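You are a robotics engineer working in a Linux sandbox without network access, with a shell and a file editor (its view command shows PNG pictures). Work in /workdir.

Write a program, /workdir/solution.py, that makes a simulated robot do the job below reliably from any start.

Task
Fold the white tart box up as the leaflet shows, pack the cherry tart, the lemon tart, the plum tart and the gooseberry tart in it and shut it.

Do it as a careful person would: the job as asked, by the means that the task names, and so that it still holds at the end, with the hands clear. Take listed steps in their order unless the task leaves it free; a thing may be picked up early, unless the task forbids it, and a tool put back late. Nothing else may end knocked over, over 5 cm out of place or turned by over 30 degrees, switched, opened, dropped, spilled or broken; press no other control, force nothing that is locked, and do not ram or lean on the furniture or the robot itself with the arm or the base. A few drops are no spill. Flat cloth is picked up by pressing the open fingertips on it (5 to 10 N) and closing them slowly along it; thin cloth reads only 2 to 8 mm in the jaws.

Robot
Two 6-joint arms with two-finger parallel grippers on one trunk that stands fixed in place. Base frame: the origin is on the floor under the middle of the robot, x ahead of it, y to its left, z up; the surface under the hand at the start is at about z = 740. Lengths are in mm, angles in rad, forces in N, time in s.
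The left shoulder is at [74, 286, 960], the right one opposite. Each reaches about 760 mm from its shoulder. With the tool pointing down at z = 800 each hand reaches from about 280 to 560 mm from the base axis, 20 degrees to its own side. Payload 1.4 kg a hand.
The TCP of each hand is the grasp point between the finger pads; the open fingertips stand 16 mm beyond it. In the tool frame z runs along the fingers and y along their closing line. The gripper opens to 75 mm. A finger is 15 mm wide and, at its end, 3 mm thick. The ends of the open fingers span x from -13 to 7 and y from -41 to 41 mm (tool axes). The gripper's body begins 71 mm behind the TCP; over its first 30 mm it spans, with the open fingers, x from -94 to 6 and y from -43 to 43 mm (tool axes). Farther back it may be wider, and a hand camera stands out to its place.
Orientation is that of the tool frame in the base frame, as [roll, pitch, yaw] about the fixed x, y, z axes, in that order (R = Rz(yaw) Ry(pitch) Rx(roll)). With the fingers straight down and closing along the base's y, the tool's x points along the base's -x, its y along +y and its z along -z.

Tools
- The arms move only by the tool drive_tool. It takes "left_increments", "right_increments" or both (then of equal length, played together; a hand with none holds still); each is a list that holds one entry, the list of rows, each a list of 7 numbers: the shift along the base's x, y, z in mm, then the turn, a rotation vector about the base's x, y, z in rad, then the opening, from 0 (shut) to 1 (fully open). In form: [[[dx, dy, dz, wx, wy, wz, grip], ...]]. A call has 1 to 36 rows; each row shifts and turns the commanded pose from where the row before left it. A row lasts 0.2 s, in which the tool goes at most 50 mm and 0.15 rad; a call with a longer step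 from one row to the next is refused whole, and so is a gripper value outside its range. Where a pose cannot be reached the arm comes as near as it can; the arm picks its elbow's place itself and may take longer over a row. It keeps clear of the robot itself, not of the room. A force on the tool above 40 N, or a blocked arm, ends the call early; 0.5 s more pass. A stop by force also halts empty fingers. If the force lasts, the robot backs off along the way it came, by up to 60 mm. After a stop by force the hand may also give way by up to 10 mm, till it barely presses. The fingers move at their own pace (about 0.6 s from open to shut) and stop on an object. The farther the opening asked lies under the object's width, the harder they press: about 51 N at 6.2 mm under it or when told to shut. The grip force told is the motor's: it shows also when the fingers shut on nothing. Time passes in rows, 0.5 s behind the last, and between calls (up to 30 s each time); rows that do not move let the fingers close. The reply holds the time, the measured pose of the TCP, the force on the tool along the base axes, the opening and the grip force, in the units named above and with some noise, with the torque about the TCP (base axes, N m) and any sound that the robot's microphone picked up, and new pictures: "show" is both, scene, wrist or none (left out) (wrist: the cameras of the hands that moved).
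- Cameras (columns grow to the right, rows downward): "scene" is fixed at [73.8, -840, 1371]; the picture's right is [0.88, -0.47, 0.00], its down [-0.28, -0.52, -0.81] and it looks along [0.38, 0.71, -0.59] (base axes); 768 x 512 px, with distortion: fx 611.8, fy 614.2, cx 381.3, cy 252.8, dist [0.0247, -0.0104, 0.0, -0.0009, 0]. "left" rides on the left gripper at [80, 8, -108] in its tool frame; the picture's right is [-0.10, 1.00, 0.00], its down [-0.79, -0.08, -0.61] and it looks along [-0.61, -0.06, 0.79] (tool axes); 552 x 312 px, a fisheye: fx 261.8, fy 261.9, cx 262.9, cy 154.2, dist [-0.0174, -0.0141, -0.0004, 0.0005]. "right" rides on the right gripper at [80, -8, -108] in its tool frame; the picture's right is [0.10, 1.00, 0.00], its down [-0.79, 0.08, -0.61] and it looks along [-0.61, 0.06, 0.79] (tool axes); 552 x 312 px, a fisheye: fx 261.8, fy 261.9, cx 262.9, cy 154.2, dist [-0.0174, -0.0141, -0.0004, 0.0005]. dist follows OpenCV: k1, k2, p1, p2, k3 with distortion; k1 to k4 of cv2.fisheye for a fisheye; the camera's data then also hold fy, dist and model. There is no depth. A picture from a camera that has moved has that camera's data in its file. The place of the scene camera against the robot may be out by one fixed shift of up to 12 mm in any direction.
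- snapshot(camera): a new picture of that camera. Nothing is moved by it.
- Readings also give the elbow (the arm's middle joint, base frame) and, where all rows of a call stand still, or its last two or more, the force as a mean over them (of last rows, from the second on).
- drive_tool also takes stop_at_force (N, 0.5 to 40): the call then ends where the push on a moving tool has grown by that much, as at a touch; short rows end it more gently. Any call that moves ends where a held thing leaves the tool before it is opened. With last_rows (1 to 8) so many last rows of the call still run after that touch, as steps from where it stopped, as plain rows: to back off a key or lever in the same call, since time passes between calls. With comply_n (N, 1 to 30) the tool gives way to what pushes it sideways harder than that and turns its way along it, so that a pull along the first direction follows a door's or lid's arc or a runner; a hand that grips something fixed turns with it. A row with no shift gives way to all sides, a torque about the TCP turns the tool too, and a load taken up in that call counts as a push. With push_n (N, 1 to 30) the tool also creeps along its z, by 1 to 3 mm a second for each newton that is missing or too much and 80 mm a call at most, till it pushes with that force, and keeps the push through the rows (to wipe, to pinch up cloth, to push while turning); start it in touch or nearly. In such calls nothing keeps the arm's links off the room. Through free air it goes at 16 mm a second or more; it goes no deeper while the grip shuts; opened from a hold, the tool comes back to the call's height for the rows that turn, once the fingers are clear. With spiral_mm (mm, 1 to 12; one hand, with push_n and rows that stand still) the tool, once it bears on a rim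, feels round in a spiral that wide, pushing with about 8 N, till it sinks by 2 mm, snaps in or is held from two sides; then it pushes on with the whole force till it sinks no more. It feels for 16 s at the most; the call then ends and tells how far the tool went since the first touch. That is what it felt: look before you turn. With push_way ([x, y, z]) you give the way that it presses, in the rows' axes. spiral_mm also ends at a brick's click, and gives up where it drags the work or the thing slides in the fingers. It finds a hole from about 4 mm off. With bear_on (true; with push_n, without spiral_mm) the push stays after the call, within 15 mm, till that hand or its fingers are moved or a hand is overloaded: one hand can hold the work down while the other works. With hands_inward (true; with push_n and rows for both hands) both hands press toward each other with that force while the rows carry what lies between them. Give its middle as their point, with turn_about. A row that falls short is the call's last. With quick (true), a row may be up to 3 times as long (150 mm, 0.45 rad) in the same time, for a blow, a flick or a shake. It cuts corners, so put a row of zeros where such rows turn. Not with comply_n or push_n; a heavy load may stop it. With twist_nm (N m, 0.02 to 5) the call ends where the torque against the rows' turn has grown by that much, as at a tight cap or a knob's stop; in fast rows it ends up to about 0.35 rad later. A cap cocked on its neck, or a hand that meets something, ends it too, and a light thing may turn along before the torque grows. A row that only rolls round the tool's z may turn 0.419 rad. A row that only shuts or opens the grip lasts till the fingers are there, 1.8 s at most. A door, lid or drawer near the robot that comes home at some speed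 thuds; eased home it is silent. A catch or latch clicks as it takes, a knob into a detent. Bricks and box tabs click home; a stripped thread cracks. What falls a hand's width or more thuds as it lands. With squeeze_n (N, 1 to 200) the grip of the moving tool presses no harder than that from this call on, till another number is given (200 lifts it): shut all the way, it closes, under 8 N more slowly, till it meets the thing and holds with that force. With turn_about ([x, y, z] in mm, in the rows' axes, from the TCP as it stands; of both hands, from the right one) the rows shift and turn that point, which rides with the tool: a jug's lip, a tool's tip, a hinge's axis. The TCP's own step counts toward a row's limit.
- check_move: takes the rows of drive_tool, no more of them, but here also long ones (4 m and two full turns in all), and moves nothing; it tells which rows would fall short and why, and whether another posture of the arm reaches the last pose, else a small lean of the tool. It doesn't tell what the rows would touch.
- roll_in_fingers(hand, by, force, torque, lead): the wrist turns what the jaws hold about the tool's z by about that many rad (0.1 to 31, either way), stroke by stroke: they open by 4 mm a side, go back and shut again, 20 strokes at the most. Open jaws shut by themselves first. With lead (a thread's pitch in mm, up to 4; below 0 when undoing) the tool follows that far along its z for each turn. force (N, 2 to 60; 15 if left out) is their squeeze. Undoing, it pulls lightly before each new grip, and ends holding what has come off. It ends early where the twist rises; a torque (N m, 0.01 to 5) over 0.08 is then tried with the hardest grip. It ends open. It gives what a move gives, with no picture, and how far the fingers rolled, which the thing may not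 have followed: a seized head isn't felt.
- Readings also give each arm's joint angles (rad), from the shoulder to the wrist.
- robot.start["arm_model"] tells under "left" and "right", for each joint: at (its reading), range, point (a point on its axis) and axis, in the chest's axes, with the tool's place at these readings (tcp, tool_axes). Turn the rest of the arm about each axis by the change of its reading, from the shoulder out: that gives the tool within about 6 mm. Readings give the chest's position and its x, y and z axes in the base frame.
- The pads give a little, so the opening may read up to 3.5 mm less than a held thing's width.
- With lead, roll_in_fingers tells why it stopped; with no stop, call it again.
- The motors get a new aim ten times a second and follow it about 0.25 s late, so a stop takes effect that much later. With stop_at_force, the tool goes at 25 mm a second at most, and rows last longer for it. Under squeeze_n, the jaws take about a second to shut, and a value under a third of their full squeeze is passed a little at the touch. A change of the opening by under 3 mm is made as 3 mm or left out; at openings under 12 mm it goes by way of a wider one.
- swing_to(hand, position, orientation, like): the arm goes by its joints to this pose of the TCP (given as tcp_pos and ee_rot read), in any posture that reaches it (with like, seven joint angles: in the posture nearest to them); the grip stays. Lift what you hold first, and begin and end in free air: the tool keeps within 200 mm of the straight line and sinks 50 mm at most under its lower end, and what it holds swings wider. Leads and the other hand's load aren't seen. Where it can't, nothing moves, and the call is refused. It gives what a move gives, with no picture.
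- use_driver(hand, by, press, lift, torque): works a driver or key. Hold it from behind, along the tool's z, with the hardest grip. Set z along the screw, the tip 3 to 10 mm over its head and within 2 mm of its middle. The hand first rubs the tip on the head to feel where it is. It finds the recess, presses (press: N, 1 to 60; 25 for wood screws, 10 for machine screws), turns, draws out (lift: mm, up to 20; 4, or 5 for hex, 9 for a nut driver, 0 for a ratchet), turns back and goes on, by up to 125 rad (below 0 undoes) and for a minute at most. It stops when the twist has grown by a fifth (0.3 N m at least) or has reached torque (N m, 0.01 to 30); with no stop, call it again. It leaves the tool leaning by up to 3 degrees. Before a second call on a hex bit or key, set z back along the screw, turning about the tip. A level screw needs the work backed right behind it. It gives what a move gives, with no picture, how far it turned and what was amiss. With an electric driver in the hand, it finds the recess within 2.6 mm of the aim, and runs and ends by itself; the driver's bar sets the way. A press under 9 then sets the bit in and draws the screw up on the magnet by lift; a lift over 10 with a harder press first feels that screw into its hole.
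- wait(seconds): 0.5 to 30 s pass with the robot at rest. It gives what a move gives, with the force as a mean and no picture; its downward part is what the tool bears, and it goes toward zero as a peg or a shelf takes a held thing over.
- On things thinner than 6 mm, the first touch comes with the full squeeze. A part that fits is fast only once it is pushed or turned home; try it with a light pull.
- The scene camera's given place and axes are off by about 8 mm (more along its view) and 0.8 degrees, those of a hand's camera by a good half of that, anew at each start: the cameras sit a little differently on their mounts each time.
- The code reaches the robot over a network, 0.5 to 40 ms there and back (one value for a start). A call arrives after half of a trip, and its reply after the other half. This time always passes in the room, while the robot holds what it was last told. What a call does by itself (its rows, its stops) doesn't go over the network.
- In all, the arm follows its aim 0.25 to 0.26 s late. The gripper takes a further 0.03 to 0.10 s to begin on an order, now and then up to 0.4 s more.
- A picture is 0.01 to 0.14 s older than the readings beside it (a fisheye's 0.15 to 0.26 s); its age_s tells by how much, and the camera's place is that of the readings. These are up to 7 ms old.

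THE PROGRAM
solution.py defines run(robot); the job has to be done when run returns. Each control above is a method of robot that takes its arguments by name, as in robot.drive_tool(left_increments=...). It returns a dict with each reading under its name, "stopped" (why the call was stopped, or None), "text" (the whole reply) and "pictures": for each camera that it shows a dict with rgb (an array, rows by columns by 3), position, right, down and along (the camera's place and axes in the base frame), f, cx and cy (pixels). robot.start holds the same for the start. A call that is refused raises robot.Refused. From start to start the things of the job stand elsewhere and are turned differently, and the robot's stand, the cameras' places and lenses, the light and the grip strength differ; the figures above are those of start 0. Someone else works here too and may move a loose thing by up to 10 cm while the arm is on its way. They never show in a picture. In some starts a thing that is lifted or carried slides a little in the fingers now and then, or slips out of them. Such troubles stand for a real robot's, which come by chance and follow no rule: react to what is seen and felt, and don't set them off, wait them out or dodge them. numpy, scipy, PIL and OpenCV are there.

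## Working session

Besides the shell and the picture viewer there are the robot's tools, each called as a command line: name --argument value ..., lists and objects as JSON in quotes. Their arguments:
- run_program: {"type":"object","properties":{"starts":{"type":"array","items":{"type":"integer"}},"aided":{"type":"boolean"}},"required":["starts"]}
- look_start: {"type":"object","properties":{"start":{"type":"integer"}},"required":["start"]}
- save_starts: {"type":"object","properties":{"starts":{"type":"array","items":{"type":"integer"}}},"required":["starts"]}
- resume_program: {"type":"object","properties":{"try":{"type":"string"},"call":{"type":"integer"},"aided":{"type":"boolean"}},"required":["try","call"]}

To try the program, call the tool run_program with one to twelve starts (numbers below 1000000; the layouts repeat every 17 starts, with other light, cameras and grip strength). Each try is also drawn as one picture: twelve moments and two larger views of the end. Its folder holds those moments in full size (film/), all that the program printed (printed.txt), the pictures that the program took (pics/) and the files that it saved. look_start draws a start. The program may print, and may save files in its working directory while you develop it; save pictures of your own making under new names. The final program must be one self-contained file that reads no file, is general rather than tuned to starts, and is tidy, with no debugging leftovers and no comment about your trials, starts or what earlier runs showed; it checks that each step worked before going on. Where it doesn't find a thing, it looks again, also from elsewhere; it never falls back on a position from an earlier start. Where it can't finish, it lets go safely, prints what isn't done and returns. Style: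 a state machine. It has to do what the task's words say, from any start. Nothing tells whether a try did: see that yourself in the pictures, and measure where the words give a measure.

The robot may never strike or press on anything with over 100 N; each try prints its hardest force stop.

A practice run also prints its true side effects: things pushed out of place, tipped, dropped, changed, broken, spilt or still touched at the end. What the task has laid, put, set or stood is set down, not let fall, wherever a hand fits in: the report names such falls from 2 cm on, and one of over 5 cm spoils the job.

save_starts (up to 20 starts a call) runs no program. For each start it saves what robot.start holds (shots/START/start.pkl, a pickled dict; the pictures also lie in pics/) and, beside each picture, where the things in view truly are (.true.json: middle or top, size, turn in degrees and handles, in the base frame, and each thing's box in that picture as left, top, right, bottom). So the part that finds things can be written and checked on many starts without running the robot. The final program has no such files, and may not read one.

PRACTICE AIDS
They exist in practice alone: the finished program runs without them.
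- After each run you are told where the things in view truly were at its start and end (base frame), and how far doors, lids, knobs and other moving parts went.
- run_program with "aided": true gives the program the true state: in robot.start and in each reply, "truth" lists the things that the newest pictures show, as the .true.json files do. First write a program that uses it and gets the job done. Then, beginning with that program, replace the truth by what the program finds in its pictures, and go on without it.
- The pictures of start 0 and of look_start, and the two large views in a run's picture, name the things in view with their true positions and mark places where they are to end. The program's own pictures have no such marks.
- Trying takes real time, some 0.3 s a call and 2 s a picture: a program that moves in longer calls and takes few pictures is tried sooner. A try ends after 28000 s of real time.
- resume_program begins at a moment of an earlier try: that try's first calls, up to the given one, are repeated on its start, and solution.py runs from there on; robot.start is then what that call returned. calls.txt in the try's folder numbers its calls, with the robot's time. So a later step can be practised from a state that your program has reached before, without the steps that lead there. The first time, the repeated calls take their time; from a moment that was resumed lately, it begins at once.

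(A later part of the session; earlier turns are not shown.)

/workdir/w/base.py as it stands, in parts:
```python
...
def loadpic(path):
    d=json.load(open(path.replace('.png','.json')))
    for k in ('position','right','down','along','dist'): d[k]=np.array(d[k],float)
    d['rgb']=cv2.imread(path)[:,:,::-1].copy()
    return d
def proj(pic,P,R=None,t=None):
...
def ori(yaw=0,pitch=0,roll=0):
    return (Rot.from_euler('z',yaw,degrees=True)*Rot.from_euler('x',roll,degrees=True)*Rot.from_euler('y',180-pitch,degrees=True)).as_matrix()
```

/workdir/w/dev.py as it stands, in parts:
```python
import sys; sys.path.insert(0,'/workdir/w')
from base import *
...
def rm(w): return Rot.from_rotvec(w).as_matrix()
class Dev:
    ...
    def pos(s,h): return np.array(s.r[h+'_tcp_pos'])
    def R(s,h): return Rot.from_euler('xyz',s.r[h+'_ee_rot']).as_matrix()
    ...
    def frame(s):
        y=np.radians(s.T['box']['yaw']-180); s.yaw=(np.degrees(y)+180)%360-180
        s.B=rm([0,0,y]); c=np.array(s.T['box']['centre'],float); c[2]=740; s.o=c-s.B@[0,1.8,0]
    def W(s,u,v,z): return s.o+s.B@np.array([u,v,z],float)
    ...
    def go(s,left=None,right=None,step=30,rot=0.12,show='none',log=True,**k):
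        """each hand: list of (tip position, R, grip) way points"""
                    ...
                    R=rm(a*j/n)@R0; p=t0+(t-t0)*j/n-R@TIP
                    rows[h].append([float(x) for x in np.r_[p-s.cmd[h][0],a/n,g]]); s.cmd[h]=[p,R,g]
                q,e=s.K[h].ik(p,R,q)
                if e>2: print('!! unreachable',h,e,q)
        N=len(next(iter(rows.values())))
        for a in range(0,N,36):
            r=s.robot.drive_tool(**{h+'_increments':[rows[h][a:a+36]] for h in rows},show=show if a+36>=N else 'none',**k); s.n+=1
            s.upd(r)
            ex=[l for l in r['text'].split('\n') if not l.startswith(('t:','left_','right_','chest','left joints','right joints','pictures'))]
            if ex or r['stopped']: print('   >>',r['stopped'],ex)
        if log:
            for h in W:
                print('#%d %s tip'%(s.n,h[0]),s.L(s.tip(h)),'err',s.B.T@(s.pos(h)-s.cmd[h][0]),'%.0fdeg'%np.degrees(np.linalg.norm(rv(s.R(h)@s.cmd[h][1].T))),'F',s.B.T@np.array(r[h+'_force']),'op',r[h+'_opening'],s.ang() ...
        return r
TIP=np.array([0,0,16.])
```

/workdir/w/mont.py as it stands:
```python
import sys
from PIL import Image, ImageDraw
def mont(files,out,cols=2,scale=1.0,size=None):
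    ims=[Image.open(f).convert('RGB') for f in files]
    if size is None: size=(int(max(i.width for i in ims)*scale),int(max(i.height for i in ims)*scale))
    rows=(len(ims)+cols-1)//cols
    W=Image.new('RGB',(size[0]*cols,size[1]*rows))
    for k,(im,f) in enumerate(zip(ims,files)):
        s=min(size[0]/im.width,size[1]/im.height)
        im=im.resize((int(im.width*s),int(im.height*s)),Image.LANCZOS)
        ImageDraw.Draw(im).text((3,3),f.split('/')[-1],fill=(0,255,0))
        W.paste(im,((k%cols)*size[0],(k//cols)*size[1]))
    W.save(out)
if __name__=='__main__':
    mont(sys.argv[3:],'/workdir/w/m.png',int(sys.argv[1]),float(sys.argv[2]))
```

run_program --starts '[0]' --aided true

```text
start 0: the program ran to its end; ended at 18 s after 15 calls; force stops 0; side effects: none; picture: runs/004_start0/film.png
truly, at the start (base frame, mm): white tart box middle [400.0, -35.0, 741.0], turned 166.0 degrees; cherry tart middle [277.0, 249.0, 750.0], turned 91.0 degrees; white tart box inside top [400.0, -37.0, 743.0], turned 166.0 degrees; lemon tart middle [389.0, 315.0, 750.0], turned 48.0 degrees; plum tart middle [322.0, -435.0, 750.0], turned 148.0 degrees; gooseberry tart middle [442.0, -520.0, 750.0], turned 14.0 degrees; white tart box right side middle [296.0, -10.0, 741.0], turned to -0.0 degrees (shut 90.0, open 0.0); white tart box right front ear middle [322.0, 99.0, 741.0], turned to -0.0 degrees (shut 90.0, open 0.0); white tart box lid middle [349.0, -248.0, 741.0], turned to 0.0 degrees (shut 90.0, open 0.0); white tart box right lid wing middle [254.0, -229.0, 741.0], turned to 0.0 degrees (shut 90.0, open 0.0); white tart box front wall middle [426.0, 74.0, 741.0], turned to -0.0 degrees (shut 90.0, open 0.0); white tart box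 back wall middle [374.0, -144.0, 741.0], turned to -0.0 degrees (shut 90.0, open 0.0); white tart box wall top middle [433.0, 102.0, 741.0], turned to -0.0 degrees (shut 90.0, open 0.0); white tart box right back ear middle [270.0, -119.0, 741.0], turned to 0.0 degrees (shut 90.0, open 0.0); white tart box left lid wing middle [442.0, -274.0, 741.0], turned to 0.0 degrees (shut 90.0, open 0.0); white tart box inner wall middle [440.0, 130.0, 741.0], turned to -0.0 degrees (shut 90.0, open 0.0)
truly, at the end (base frame, mm): white tart box middle [400.0, -35.0, 741.0], turned 166.0 degrees; cherry tart middle [277.0, 249.0, 750.0], turned 91.0 degrees; white tart box inside top [400.0, -37.0, 743.0], turned 166.0 degrees; lemon tart middle [389.0, 315.0, 750.0], turned 48.0 degrees; plum tart middle [322.0, -435.0, 750.0], turned 148.0 degrees; gooseberry tart middle [442.0, -520.0, 750.0], turned 14.0 degrees; white tart box back wall middle [374.0, -144.0, 741.0], turned to -0.0 degrees (shut 90.0, open 0.0); white tart box left back ear middle [478.0, -169.0, 741.0], turned to 0.0 degrees (shut 90.0, open 0.0); white tart box left side middle [504.0, -60.0, 741.0], turned to -0.0 degrees (shut 90.0, open 0.0); white tart box right side middle [296.0, -10.0, 741.0], turned to -0.0 degrees (shut 90.0, open 0.0); white tart box right front ear middle [322.0, 99.0, 741.0], turned to -0.0 degrees (shut 90.0, open 0.0); white tart box right back ear middle [270.0, -119.0, 741.0], turned to 0.0 degrees (shut 90.0, open 0.0); white tart box lid middle [349.0, -248.0, 741.0], turned to 0.0 degrees (shut 90.0, open 0.0); white tart box left lid wing middle [442.0, -274.0, 741.0], turned to 0.0 degrees (shut 90.0, open 0.0); white tart box front wall middle [426.0, 74.0, 741.0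], turned to -0.0 degrees (shut 90.0, open 0.0); white tart box left front ear middle [530.0, 49.0, 741.0], turned to -0.0 degrees (shut 90.0, open 0.0)
truly, parts that move: white tart box right side turns from 90 (shut) to 0 (open) degrees: -0 at the start, -0 to -0 on the way, -0 at the end; white tart box right front ear turns from 90 (shut) to 0 (open) degrees: -0 at the start, -0 to -0 on the way, -0 at the end; white tart box lid turns from 90 (shut) to 0 (open) degrees: 0 at the start, 0 to 0 on the way, 0 at the end; white tart box right lid wing turns from 90 (shut) to 0 (open) degrees: 0 at the start, 0 to 0 on the way, 0 at the end; white tart box front wall turns from 90 (shut) to 0 (open) degrees: -0 at the start, -0 to -0 on the way, -0 at the end; white tart box back wall turns from 90 (shut) to 0 (open) degrees: -0 at the start, -0 to -0 on the way, -0 at the end; white tart box wall top turns from 90 (shut) to 0 (open) degrees: -0 at the start, -0 to -0 on the way, -0 at the end; white tart box right back ear turns from 90 (shut) to 0 (open) degrees: 0 at the start, 0 to 0 on the way, 0 at the end
#1 l tip [-150.4   40.6  119.3] err [-0.3  0.5 -0.6] 1deg F [ 0.7 -0.7  0.1] op 0.0 
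#1 r tip [ 43.3 -61.6 125.7] err [ 3.2 -1.6  5.7] 1deg F [-1.3 -0.2  0.1] op 0.0 
   >> None ["left hand out of reach, approached as far as the arm can: row 3 (row 3: the arm would meet the robot's body; short by 30.0 mm and 0.0 rad)"]
#2 l tip [-149.    38.3   64.8] err [ 1.  -1.6 34.7] 1deg F [ 0.  -0.5  0.2] op 0.0 box [400.0, -35.0, 741.0] y166.0 t0 
#2 r tip [ 43.7 -60.   36.3] err [3.6 0.  6.3] 1deg F [-0.1 -0.   0.5] op 0.0 box [400.0, -35.0, 741.0] y166.0 t0 
   >> None ["left hand out of reach, approached as far as the arm can: row 1 (row 1: the arm would meet the robot's body; short by 7.0 mm and 0.0 rad)"]
#3 l tip [-149.2   38.2   63.4] err [ 0.8 -1.7 73.3] 1deg F [-0.7  0.3  0.1] op 0.0 box [400.0, -35.0, 741.0] y166.0 t0 
#3 r tip [ 43.5 -59.8  25.8] err [ 3.3  0.2 45.8] 1deg F [0.2 0.5 0.5] op 0.0 box [400.0, -35.0, 741.0] y166.0 t0 
#4 l tip [-143.3   40.6   61.3] err [-3.3  0.6 69.3] 0deg F [-1.2  0.7  0.8] op 0.0 box [400.0, -35.0, 741.0] y166.0 t0 
#5 l tip [-135.8   42.    61.2] err [-2.8  1.9 69.1] 0deg F [-1.4 -0.1 -0.1] op 0.0 box [400.0, -35.0, 741.0] y166.0 t0 
#6 l tip [-128.7   41.2   61.9] err [-2.8  1.1 69.8] 0deg F [-1.3  0.6  0.8] op 0.0 box [400.0, -35.0, 741.0] y166.0 t0 
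#7 l tip [-122.2   40.7   62.2] err [-2.3  0.6 70.1] 0deg F [0.1 0.1 0.9] op 0.0 box [400.0, -35.0, 741.0] y166.0 t0 
#8 l tip [-125.6   43.5   75. ] err [-2.6  3.2 62.8] 1deg F [ 0.6  0.2 -0.4] op 0.0 box [400.0, -35.0, 741.0] y166.0 t0 
#9 l tip [-124.2   43.1   81.9] err [-3.1  2.9 62.6] 1deg F [-0.1 -0.4 -0.3] op 0.0 box [400.0, -35.0, 741.0] y166.0 t0 
#10 l tip [-121.9   42.2   88. ] err [-3.9  1.9 62. ] 1deg F [-0.  -0.2 -1.2] op 0.0 box [400.0, -35.0, 741.0] y166.0 t0 
#11 l tip [-114.7   41.4   97.6] err [-3.4  1.2 62.9] 1deg F [-0.3 -0.3 -0.5] op 0.0 box [400.0, -35.0, 741.0] y166.0 t0 
#12 l tip [-106.    41.2  106.1] err [-3.5  1.  64.8] 1deg F [ 0.4 -0.2 -0.1] op 0.0 box [400.0, -35.0, 741.0] y166.0 t0 
#13 l tip [-94.6  39.6 115.7] err [-2.4 -0.4 70.1] 1deg F [-1.2  0.3 -0.5] op 0.0 box [400.0, -35.0, 741.0] y166.0 t0 
#14 l tip [-83.8  40.5 117.1] err [-2.4  0.5 70. ] 1deg F [-0.3  0.4 -0.4] op 0.0 box [400.0, -35.0, 741.0] y166.0 t0 
#15 l tip [-147.6   38.3  128.5] err [ 2.4 -1.6 68.5] 0deg F [ 0.9 -0.2  0.5] op 0.0 box [400.0, -35.0, 741.0] y166.0 t0
```

```bash
cd /workdir; python3 - <<'E'
import sys; sys.path.insert(0,'/workdir/w')
from base import *
outs=[]
for i in range(17):
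    pic=loadpic(f'/workdir/shots/{i}/pics/000_scene.png')
    s=0.36
    Y,X=np.meshgrid(np.arange(700,-700,-1/s),np.arange(1000,50,-1/s))
    P=np.stack([X,Y,X*0+740],-1)
    q=proj(pic,P).astype(np.float32)
    im=cv2.remap(pic['rgb'],q[...,0],q[...,1],cv2.INTER_LINEAR)
    for x in range(200,1000,200):
        for y in range(-600,700,200): cv2.circle(im,(int((700-y)*s),int((1000-x)*s)),1,(0,255,0),-1)
    cv2.putText(im,str(i),(5,15),0,0.5,(0,255,0))
    outs.append(im)
outs.append(outs[0]*0)
cv2.imwrite('/workdir/w/m.png',np.vstack([np.hstack(outs[i:i+3]) for i in range(0,18,3)])[:,:,::-1])
pic=loadpic(f'/workdir/shots/0/pics/000_scene.png')
for z in (800,820,840,850,860):
    print(z,[proj(pic,[x,-450,z]).round() for x in (150,165,180)])
E
```

```text
800 [array([269., 477.]), array([283., 471.]), array([296., 465.])]
820 [array([267., 466.]), array([281., 460.]), array([294., 454.])]
840 [array([265., 454.]), array([279., 448.]), array([293., 442.])]
850 [array([264., 448.]), array([278., 442.]), array([292., 436.])]
860 [array([263., 442.]), array([277., 435.]), array([291., 430.])]
```

View /workdir/w/m.png

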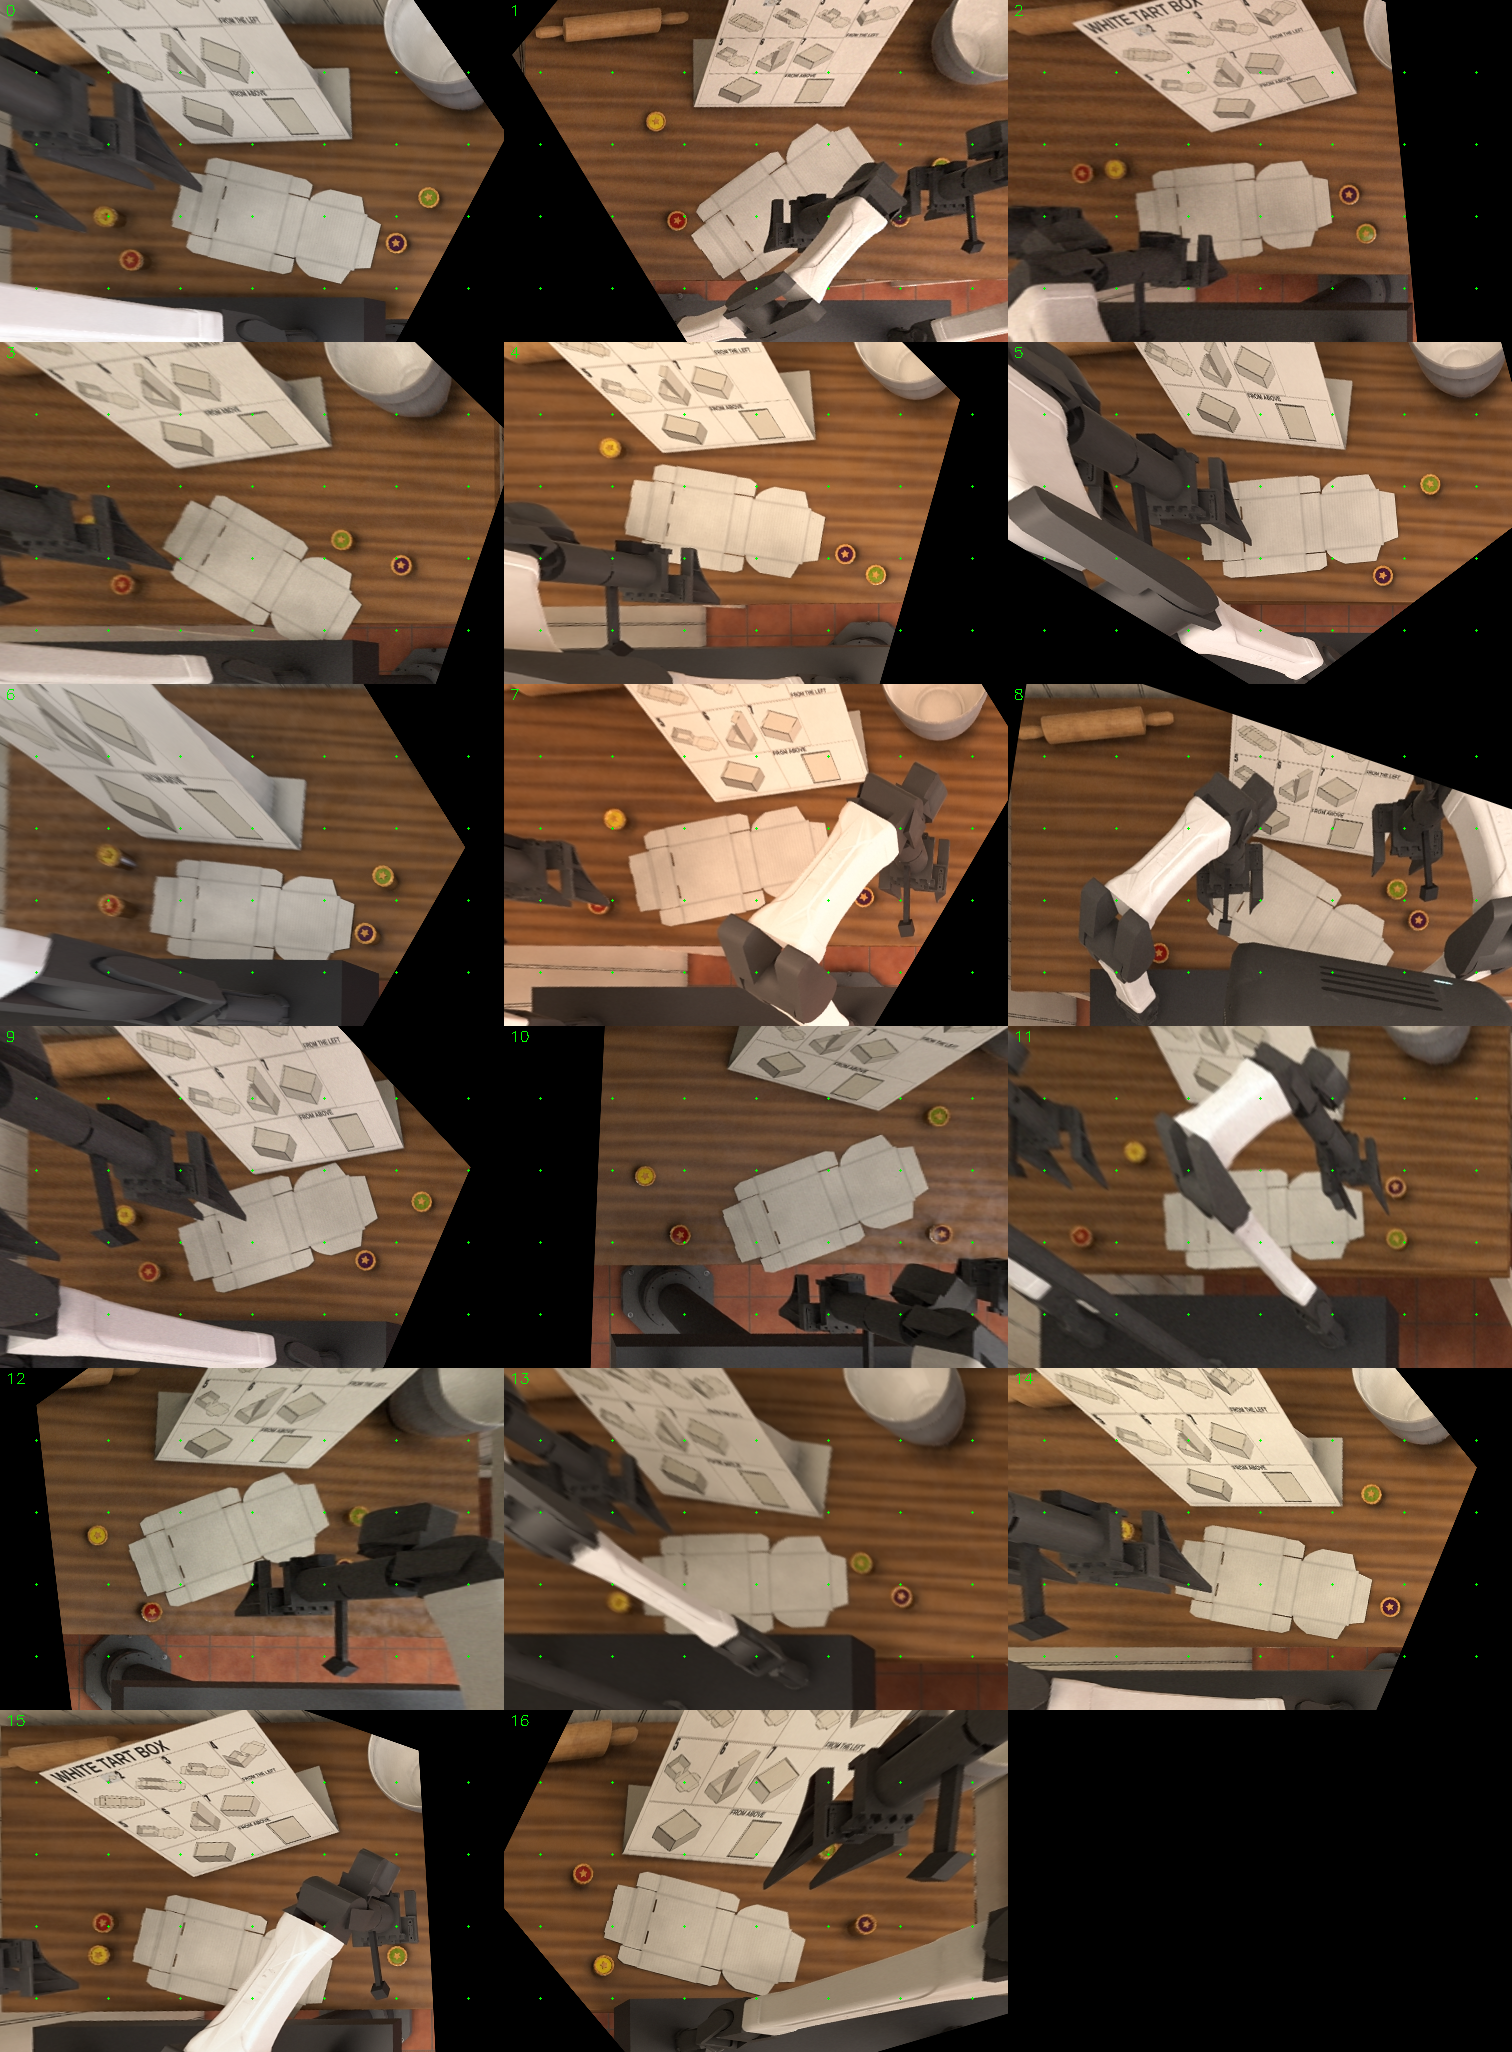

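```bash
cd /workdir; python3 - <<'E'
s=open('w/dev.py').read()
s=s.replace("""            if ex or r['stopped']: print('   >>',r['stopped'],ex)
""","""            if ex or r['stopped']:
                print('   >>',r['stopped'],ex)
                if r['stopped'] or 'out of reach' in r['text']:
                    for h in W: s.cmd[h][:2]=s.pos(h),s.R(h)
                    break
""")
open('w/dev.py','w').write(s)
E
cat > solution.py <<'E'
import sys; sys.path.insert(0,'/workdir/w')
from dev import *
def run(robot):
    d=Dev(robot); d.frame(); W=d.W; y=d.yaw
    Rr=ori(y+60,20); Rl=rm(d.B@[0,-np.radians(30),0])@ori(y-90,0)
    d.go(left=(W(-150,40,120),Rl,0),right=(W(50,-60,120),Rr,0))
    d.go(left=(W(-150,40,30),Rl,0),right=(W(50,-60,30),Rr,0))
    d.go(left=(W(-150,40,-10),Rl,0),right=(W(50,-60,-20),Rr,0),step=10,show='both')
    for u in (-140,-133,-126,-120):
        d.go(left=(W(u,40,-8),Rl,0),step=5,show='scene')
    for a in (0,10,20,30,45,60,75,90):
        r=42; t=np.radians(a)
        d.go(left=(W(-81.5-r*np.cos(t),40,r*np.sin(t)+5),Rl,0),step=5,show='scene')
    d.go(left=(W(-150,40,60),Rl,0),step=10,show='both')
E
```

```text
(no output)
```

run_program --starts '[14]' --aided true

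```text
start 14: the program ran to its end; ended at 22 s after 16 calls; force stops 2, the hardest at 45 N; side effects: gk carton is still touched; picture: runs/005_start14/film.png
truly, at the start (base frame, mm): white tart box middle [415.0, 49.0, 741.0], turned 170.0 degrees; cherry tart middle [439.0, 442.0, 750.0], turned 147.0 degrees; white tart box inside top [414.0, 47.0, 743.0], turned 170.0 degrees; lemon tart middle [543.0, 374.0, 750.0], turned -117.0 degrees; plum tart middle [332.0, -359.0, 750.0], turned -134.0 degrees; gooseberry tart middle [640.0, -308.0, 750.0], turned 64.0 degrees; white tart box right front ear middle [330.0, 179.0, 741.0], turned to -0.0 degrees (shut 90.0, open 0.0); white tart box wall top middle [440.0, 187.0, 741.0], turned to -0.0 degrees (shut 90.0, open 0.0); white tart box front wall middle [435.0, 159.0, 741.0], turned to -0.0 degrees (shut 90.0, open 0.0); white tart box inner wall middle [445.0, 215.0, 741.0], turned to -0.0 degrees (shut 90.0, open 0.0); white tart box right lid wing middle [279.0, -153.0, 741.0], turned to 0.0 degrees (shut 90.0, open 0.0); white tart box right side middle [309.0, 68.0, 741.0], turned to -0.0 degrees (shut 90.0, open 0.0); white tart box right back ear middle [289.0, -42.0, 741.0], turned to 0.0 degrees (shut 90.0, open 0.0); white tart box lid middle [375.0, -167.0, 741.0], turned to 0.0 degrees (shut 90.0, open 0.0); white tart box back wall middle [394.0, -62.0, 741.0], turned to -0.0 degrees (shut 90.0, open 0.0); white tart box lid flap middle [356.0, -268.0, 741.0], turned to 0.0 degrees (shut 90.0, open 0.0)
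truly, at the end (base frame, mm): white tart box middle [415.0, 49.0, 741.0], turned 170.0 degrees; cherry tart middle [439.0, 442.0, 750.0], turned 147.0 degrees; white tart box inside top [414.0, 47.0, 743.0], turned 170.0 degrees; plum tart middle [332.0, -359.0, 750.0], turned -134.0 degrees; gooseberry tart middle [640.0, -308.0, 750.0], turned 64.0 degrees; white tart box back wall middle [394.0, -62.0, 741.0], turned to -0.0 degrees (shut 90.0, open 0.0); white tart box left back ear middle [500.0, -81.0, 742.0], turned to 0.0 degrees (shut 90.0, open 0.0); white tart box left side middle [520.0, 29.0, 742.0], turned to 0.0 degrees (shut 90.0, open 0.0); white tart box right side middle [309.0, 68.0, 741.0], turned to -0.0 degrees (shut 90.0, open 0.0); white tart box right front ear middle [330.0, 179.0, 741.0], turned to -0.0 degrees (shut 90.0, open 0.0); white tart box lid middle [375.0, -167.0, 741.0], turned to 0.0 degrees (shut 90.0, open 0.0); white tart box left lid wing middle [470.0, -188.0, 741.0], turned to 0.0 degrees (shut 90.0, open 0.0); white tart box right back ear middle [289.0, -42.0, 742.0], turned to 0.0 degrees (shut 90.0, open 0.0); white tart box front wall middle [435.0, 159.0, 742.0], turned to 0.0 degrees (shut 90.0, open 0.0); white tart box left front ear middle [540.0, 140.0, 742.0], turned to -0.0 degrees (shut 90.0, open 0.0); white tart box wall top middle [440.0, 188.0, 742.0], turned to -0.0 degrees (shut 90.0, open 0.0)
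truly, parts that move: white tart box right front ear turns from 90 (shut) to 0 (open) degrees: -0 at the start, -0 to -0 on the way, -0 at the end; white tart box wall top turns from 90 (shut) to 0 (open) degrees: -0 at the start, -0 to -0 on the way, -0 at the end; white tart box front wall turns from 90 (shut) to 0 (open) degrees: -0 at the start, -0 to -0 on the way, 0 at the end; white tart box inner wall turns from 90 (shut) to 0 (open) degrees: -0 at the start, -0 to -0 on the way, -0 at the end; white tart box right lid wing turns from 90 (shut) to 0 (open) degrees: 0 at the start, 0 to 0 on the way, 0 at the end; white tart box right side turns from 90 (shut) to 0 (open) degrees: -0 at the start, -0 to -0 on the way, -0 at the end; white tart box right back ear turns from 90 (shut) to 0 (open) degrees: 0 at the start, 0 to 0 on the way, 0 at the end; white tart box lid turns from 90 (shut) to 0 (open) degrees: 0 at the start, 0 to 0 on the way, 0 at the end
in row 2 (left hand): the force on the tool passed its limit at 43 N (the readings are from after the stop); the commanded pose is now the measured one ['stops so far: 1, the hardest at 43 N', 'stopped in row 2 (left hand): the force on the tool passed its limit at 43 N (the readings are from after the stop); the commanded pose is now the measured one']
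#6 l tip [-145.1   39.     4. ] err [0. 0. 0.] 0deg F [ 0.6 -0.6  0.2] op 0.0 box [415.0, 49.0, 741.0] y170.0 t0 
   >> stopped in row 6 (left hand): the force on the tool passed its limit at 45 N (the readings are from after the stop); the commanded pose is now the measured one ['stops so far: 2, the hardest at 45 N', 'stopped in row 6 (left hand): the force on the tool passed its limit at 45 N (the readings are from after the stop); the commanded pose is now the measured one']
#7 l tip [-145.    38.2    2.6] err [0. 0. 0.] 0deg F [-3.  -1.6  4.5] op 0.0 box [415.0, 49.0, 741.0] y170.0 t0 
   >> None ['stops so far: 2, the hardest at 45 N']
#8 l tip [-125.    41.4    6.5] err [-1.6  1.4  1.4] 1deg F [0.3 0.7 0.4] op 0.0 box [415.0, 49.0, 741.0] y170.0 t0 
   >> None ['stops so far: 2, the hardest at 45 N']
#9 l tip [-125.5   43.5    9. ] err [-2.7  3.3 -3.3] 1deg F [ 0.9 -1.  -1. ] op 0.0 box [415.0, 49.0, 741.0] y170.0 t0 
   >> None ['stops so far: 2, the hardest at 45 N']
#10 l tip [-123.2   42.8   16.3] err [-2.3  2.6 -3.1] 1deg F [ 0.3  0.2 -1. ] op 0.0 box [415.0, 49.0, 741.0] y170.0 t0 
   >> None ['stops so far: 2, the hardest at 45 N']
#11 l tip [-120.    42.4   22.9] err [-2.2  2.3 -3.2] 1deg F [-0.6  0.1 -2.2] op 0.0 box [415.0, 49.0, 741.0] y170.0 t0 
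   >> None ['stops so far: 2, the hardest at 45 N']
#12 l tip [-114.5   43.7   30.6] err [-3.3  3.6 -4.2] 1deg F [-1.  -0.5  0.1] op 0.0 box [415.0, 49.0, 741.0] y170.0 t0 
   >> None ['stops so far: 2, the hardest at 45 N']
#13 l tip [-105.6   43.4   37.3] err [-3.1  3.2 -4.1] 1deg F [ 0.1 -0.2 -1.2] op 0.0 box [415.0, 49.0, 741.0] y170.0 t0 
   >> None ['stops so far: 2, the hardest at 45 N']
#14 l tip [-95.2  43.   42.3] err [-2.9  2.9 -3.3] 1deg F [ 0.2 -0.3 -0.8] op 0.0 box [415.0, 49.0, 741.0] y170.0 t0 
   >> None ['stops so far: 2, the hardest at 45 N']
#15 l tip [-81.5  41.1  48.9] err [-0.3  1.1  1.7] 1deg F [-0.4  0.   0. ] op 0.0 box [415.0, 49.0, 741.0] y170.0 t0 
   >> None ['stops so far: 2, the hardest at 45 N']
#16 l tip [-146.9   38.    58.9] err [ 3.  -1.9 -1.2] 0deg F [ 0.7 -0.3 -0.1] op 0.0 box [415.0, 49.0, 741.0] y170.0 t0
```

```bash
cd /workdir/runs/005_start14; head -12 printed.txt | cut -c1-250; ls pics/*.png | tr '\n' ' '; cd pics;  python3 /workdir/w/mont.py 2 1 $(ls *_scene.png | sed -n '2p;5p') $(ls *_left.png | sed -n '2p') $(ls *_right.png | sed -n '2p')
```

```text
#1 l tip [-149.9   39.9  120.2] err [ 0.2 -0.1  0.2] 1deg F [-0.3 -0.5  0.2] op 0.0 
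#1 r tip [ 49.5 -63.8 122.9] err [-0.6 -3.7  3. ] 1deg F [-0.6 -0.8  0.4] op 0.0 
#2 l tip [-148.8   36.5   34.7] err [ 1.2 -3.3  4.6] 1deg F [-0.2 -0.3  0.2] op 0.0 
#2 r tip [ 53.  -59.2  39.1] err [2.7 0.7 9.1] 1deg F [-0.2  0.3 -0.1] op 0.0 
   >> None ["left hand out of reach, approached as far as the arm can: row 5 (row 5: the arm would meet the robot's body; short by 6.0 mm and 0.0 rad)"]
#3 l tip [-149.5   38.6    1.8] err [0. 0. 0.] 0deg F [-2.9 -0.4  6.1] op 0.0 box [415.0, 49.0, 741.0] y170.0 t0 
#3 r tip [ 53.  -58.9   5.9] err [0. 0. 0.] 0deg F [-3.1 -2.1  8.2] op 0.0 box [415.0, 49.0, 741.0] y170.0 t0 
#4 l tip [-148.4   39.3    0.6] err [-8.5 -0.8  8.5] 1deg F [-20.1  -3.   29.6] op 0.0 box [415.0, 49.0, 741.0] y170.0 t0 
#5 l tip [-148.5   39.3    0.6] err [-15.4  -0.9   8.6] 3deg F [-22.3  -2.7  31. ] op 0.0 box [415.0, 49.0, 741.0] y170.0 t0 
   >> stopped in row 2 (left hand): the force on the tool passed its limit at 43 N (the readings are from after the stop); the commanded pose is now the measured one ['stops so far: 1, the hardest at 43 N', 'stopped in row 2 (left hand): the force on
#6 l tip [-145.1   39.     4. ] err [0. 0. 0.] 0deg F [ 0.6 -0.6  0.2] op 0.0 box [415.0, 49.0, 741.0] y170.0 t0 
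   >> stopped in row 6 (left hand): the force on the tool passed its limit at 45 N (the readings are from after the stop); the commanded pose is now the measured one ['stops so far: 2, the hardest at 45 N', 'stopped in row 6 (left hand): the force on
pics/000_left.png pics/000_right.png pics/000_scene.png pics/003_left.png pics/003_right.png pics/003_scene.png pics/004_scene.png pics/005_scene.png pics/006_scene.png pics/007_scene.png pics/008_scene.png pics/009_scene.png pics/010_scene.png pics/011_scene.png pics/012_scene.png pics/013_scene.png pics/014_scene.png pics/015_scene.png pics/016_left.png pics/016_scene.png 
```

View /workdir/w/m.png

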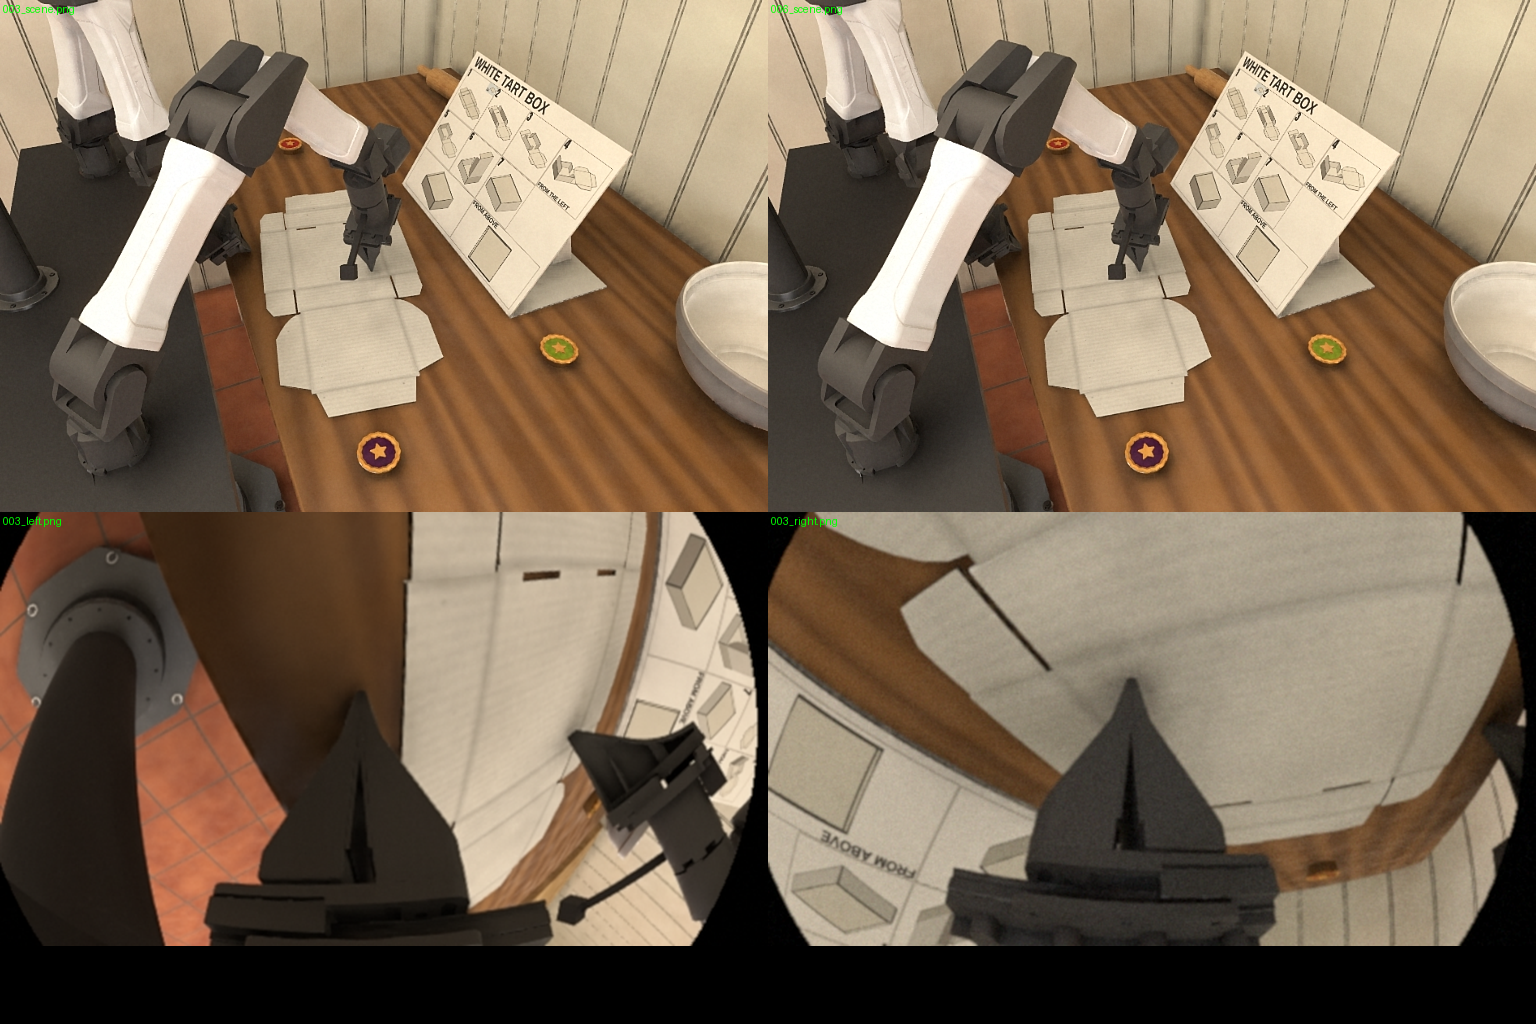

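```bash
cd /workdir; python3 - <<'E'
s=open('w/dev.py').read()
s=s.replace("""'left joints','right joints','pictures'))]""","""'left joints','right joints','pictures','stops so far','stopped in'))]""")
s=s.replace("""        if log:
""","""        s.log.append(dict(cmd={h:list(s.cmd[h]) for h in H},r={k:v for k,v in r.items() if k not in('pictures','text')},moved=list(W)))
        if log:
""")
s=s.replace("s.n=0;","s.n=0; s.log=[];")
s=s.replace("TIP=np","""    def save(s): pickle.dump(s.log,open('log.pkl','wb'))
TIP=np""")
open('w/dev.py','w').write(s)
E
cat > solution.py <<'E'
import sys; sys.path.insert(0,'/workdir/w')
from dev import *
def run(robot):
    d=Dev(robot); d.frame(); W=d.W; y=d.yaw
    rng=np.random.default_rng(0)
    d.go(right=(np.array([330,-400,950.]),None,0))
    # free-air moves
    for i in range(40):
        if i%4==0:
            c=W(rng.uniform(-80,60),rng.uniform(-50,150),rng.uniform(70,130)); a=[rng.uniform(-70,-10),rng.uniform(5,25),rng.uniform(-10,10)]
            t=c
        else:
            t=c+rng.normal(size=3)*[0,10,3,1][i%4]
        d.go(left=(t,ori(*a),0),log=False,step=[30,10,5,5][i%4])
        if i%8==0: d.go(left=(t,ori(*a),0),log=False)
    Rr=ori(y+60,20); Rl=ori(y-90,0)
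    d.go(left=(W(-150,40,100),Rl,0),right=(W(50,-60,120),Rr,0))
    d.go(left=(W(-150,40,15),Rl,0),right=(W(50,-60,15),Rr,0))
    for z in (5,0,-3,-6,-9):
        d.go(left=(W(-145,40,z),Rl,0),right=(W(50,-60,z*2),Rr,0),step=5)
    for u in (-140,-135,-130,-125,-120):
        d.go(left=(W(u,40,-4),Rl,0),step=5,show='both' if u==-120 else 'none')
    for a in (0,5,10,20,30,45,60,75,90):
        r=40; t=np.radians(a)
        d.go(left=(W(-81.5-r*np.cos(t),40,r*np.sin(t)),Rl,0),step=5,show='scene')
    d.go(left=(W(-150,40,60),Rl,0),step=10,show='both')
    d.save()
E
```

```text
(no output)
```

run_program --starts '[14]' --aided true

```text
start 14: the program ran to its end; ended at 78 s after 68 calls; force stops 0; side effects: gk carton is still touched; picture: runs/006_start14/film.png
truly, at the start (base frame, mm): white tart box middle [415.0, 49.0, 741.0], turned 170.0 degrees; cherry tart middle [439.0, 442.0, 750.0], turned 147.0 degrees; white tart box inside top [414.0, 47.0, 743.0], turned 170.0 degrees; lemon tart middle [543.0, 374.0, 750.0], turned -117.0 degrees; plum tart middle [332.0, -359.0, 750.0], turned -134.0 degrees; gooseberry tart middle [640.0, -308.0, 750.0], turned 64.0 degrees; white tart box right front ear middle [330.0, 179.0, 741.0], turned to -0.0 degrees (shut 90.0, open 0.0); white tart box wall top middle [440.0, 187.0, 741.0], turned to -0.0 degrees (shut 90.0, open 0.0); white tart box front wall middle [435.0, 159.0, 741.0], turned to -0.0 degrees (shut 90.0, open 0.0); white tart box inner wall middle [445.0, 215.0, 741.0], turned to -0.0 degrees (shut 90.0, open 0.0); white tart box right lid wing middle [279.0, -153.0, 741.0], turned to 0.0 degrees (shut 90.0, open 0.0); white tart box right side middle [309.0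, 68.0, 741.0], turned to -0.0 degrees (shut 90.0, open 0.0); white tart box right back ear middle [289.0, -42.0, 741.0], turned to 0.0 degrees (shut 90.0, open 0.0); white tart box lid middle [375.0, -167.0, 741.0], turned to 0.0 degrees (shut 90.0, open 0.0); white tart box back wall middle [394.0, -62.0, 741.0], turned to -0.0 degrees (shut 90.0, open 0.0); white tart box lid flap middle [356.0, -268.0, 741.0], turned to 0.0 degrees (shut 90.0, open 0.0)
truly, at the end (base frame, mm): white tart box middle [415.0, 49.0, 741.0], turned 169.0 degrees; cherry tart middle [439.0, 442.0, 750.0], turned 147.0 degrees; white tart box inside top [415.0, 48.0, 743.0], turned 169.0 degrees; plum tart middle [332.0, -359.0, 750.0], turned -134.0 degrees; gooseberry tart middle [640.0, -308.0, 750.0], turned 64.0 degrees; white tart box back wall middle [395.0, -61.0, 741.0], turned to 0.0 degrees (shut 90.0, open 0.0); white tart box left back ear middle [500.0, -80.0, 742.0], turned to 0.0 degrees (shut 90.0, open 0.0); white tart box left side middle [521.0, 30.0, 742.0], turned to 0.0 degrees (shut 90.0, open 0.0); white tart box right side middle [310.0, 69.0, 742.0], turned to 0.4 degrees (shut 90.0, open 0.0); white tart box right front ear middle [331.0, 179.0, 742.0], turned to -0.0 degrees (shut 90.0, open 0.0); white tart box lid middle [375.0, -166.0, 742.0], turned to -0.0 degrees (shut 90.0, open 0.0); white tart box left lid wing middle [470.0, -187.0, 741.0], turned to 0.0 degrees (shut 90.0, open 0.0); white tart box right back ear middle [290.0, -41.0, 742.0], turned to 0.0 degrees (shut 90.0, open 0.0); white tart box front wall middle [436.0, 160.0, 742.0], turned to -0.0 degrees (shut 90.0, open 0.0); white tart box left front ear middle [541.0, 140.0, 742.0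], turned to 0.0 degrees (shut 90.0, open 0.0); white tart box wall top middle [441.0, 188.0, 742.0], turned to -0.0 degrees (shut 90.0, open 0.0)
truly, parts that move: white tart box right front ear turns from 90 (shut) to 0 (open) degrees: -0 at the start, -0 to -0 on the way, -0 at the end; white tart box wall top turns from 90 (shut) to 0 (open) degrees: -0 at the start, -0 to -0 on the way, -0 at the end; white tart box front wall turns from 90 (shut) to 0 (open) degrees: -0 at the start, -0 to -0 on the way, -0 at the end; white tart box inner wall turns from 90 (shut) to 0 (open) degrees: -0 at the start, -0 to -0 on the way, -0 at the end; white tart box right lid wing turns from 90 (shut) to 0 (open) degrees: 0 at the start, 0 to 0 on the way, 0 at the end; white tart box right side turns from 90 (shut) to 0 (open) degrees: -0 at the start, -0 to 0.4 on the way, 0.4 at the end; white tart box right back ear turns from 90 (shut) to 0 (open) degrees: 0 at the start, 0 to 0 on the way, 0 at the end; white tart box lid turns from 90 (shut) to 0 (open) degrees: 0 at the start, 0 to 0 on the way, -0 at the end
[-148.9   35.7   -0.1] err [-3.7 -4.3 -0.1] 1deg F [-1.8  0.1  3.9] op 0.0 
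#50 r tip [ 52.7 -58.7   7.5] err [2.5 1.3 7.5] 1deg F [-0.2 -0.4  2. ] op 0.0 
#51 l tip [-148.8   35.7   -0.2] err [-3.6 -4.3  2.8] 1deg F [-1.5 -1.6  4.4] op 0.0 
#51 r tip [ 52.6 -58.5   7.1] err [ 2.4  1.5 13.1] 1deg F [-0.3  0.4  4. ] op 0.0 
#52 l tip [-148.8   35.7   -0.4] err [-3.6 -4.3  5.6] 1deg F [-2.5  0.5  7.1] op 0.0 
#52 r tip [ 52.8 -58.5   6.5] err [ 2.6  1.4 18.5] 1deg F [-0.4 -1.6  6.1] op 0.0 
#53 l tip [-148.8   35.7   -0.5] err [-3.6 -4.3  8.5] 1deg F [-2.9 -1.  10.2] op 0.0 
#53 r tip [ 52.4 -58.1   6. ] err [ 2.2  1.8 24. ] 1deg F [-2.  -2.3  8. ] op 0.0 
#54 l tip [-148.5   35.9   -0.3] err [-8.3 -4.1  3.7] 1deg F [-3.3 -1.2  5.1] op 0.0 
#55 l tip [-148.4   35.7   -0.2] err [-12.8  -4.4   3.8] 2deg F [-2.9 -0.2  6. ] op 0.0 
#56 l tip [-148.2   35.9   -0.3] err [-17.3  -4.2   3.7] 3deg F [-3.9 -1.2  7.2] op 0.0 
#57 l tip [-147.8   36.    -0.2] err [-21.7  -4.    3.8] 4deg F [-4.6 -2.   7.5] op 0.0 
#58 l tip [-147.6   36.1   -0.1] err [-26.2  -4.    3.8] 5deg F [-4.8 -1.2  6.6] op 0.0 box [415.0, 49.0, 741.0] y170.0 t0 
#59 l tip [-147.5   36.     0.1] err [-24.6  -4.1   0. ] 5deg F [-2.4 -2.3  5.3] op 0.0 box [415.0, 49.0, 741.0] y170.0 t0 
#60 l tip [-135.1   38.     0.2] err [-13.1  -2.1  -3.3] 3deg F [-0.3  1.   1.7] op 0.0 box [415.0, 49.0, 741.0] y170.0 t0 
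#61 l tip [-131.6   38.1    0.8] err [-10.2  -2.   -6.1] 2deg F [-1.4  0.6 -0.5] op 0.0 box [415.0, 49.0, 741.0] y170.0 t0 
#62 l tip [-131.    39.     3.3] err [-11.3  -1.2 -10.4] 2deg F [-0.7  0.1 -0.2] op 0.0 box [415.0, 49.0, 741.0] y169.0 t0 
#63 l tip [-123.6   36.4   11.4] err [-7.  -3.7 -8.6] 2deg F [-0.2 -0.3 -0.6] op 0.0 box [415.0, 49.0, 741.0] y169.0 t0 
#64 l tip [-118.3   37.2   20. ] err [-8.  -2.9 -8.3] 2deg F [-0.8 -0.2 -1.1] op 0.0 box [415.0, 49.0, 741.0] y169.0 t0 
#65 l tip [-108.1   35.8   27.4] err [-6.2 -4.3 -7.2] 1deg F [-0.5 -0.7 -1. ] op 0.0 box [415.0, 49.0, 741.0] y169.0 t0 
#66 l tip [-98.   34.9  34.2] err [-6.  -5.  -4.4] 1deg F [-1.3 -0.4  0.8] op 0.0 box [415.0, 49.0, 741.0] y169.0 t0 
   >> None ['left hand out of reach, approached as far as the arm can: row 1 (row 1: the arm would meet the other arm; short by 3.0 mm and 0.0 rad)']
#67 l tip [-97.9  34.9  34.3] err [0. 0. 0.] 0deg F [-0.4  0.7 -0.3] op 0.0 box [415.0, 49.0, 741.0] y169.0 t0 
#68 l tip [-143.7   40.1   57.9] err [ 6.3  0.  -2.1] 0deg F [-0.1  0.3 -0.4] op 0.0 box [415.0, 49.0, 741.0] y169.0 t0
```

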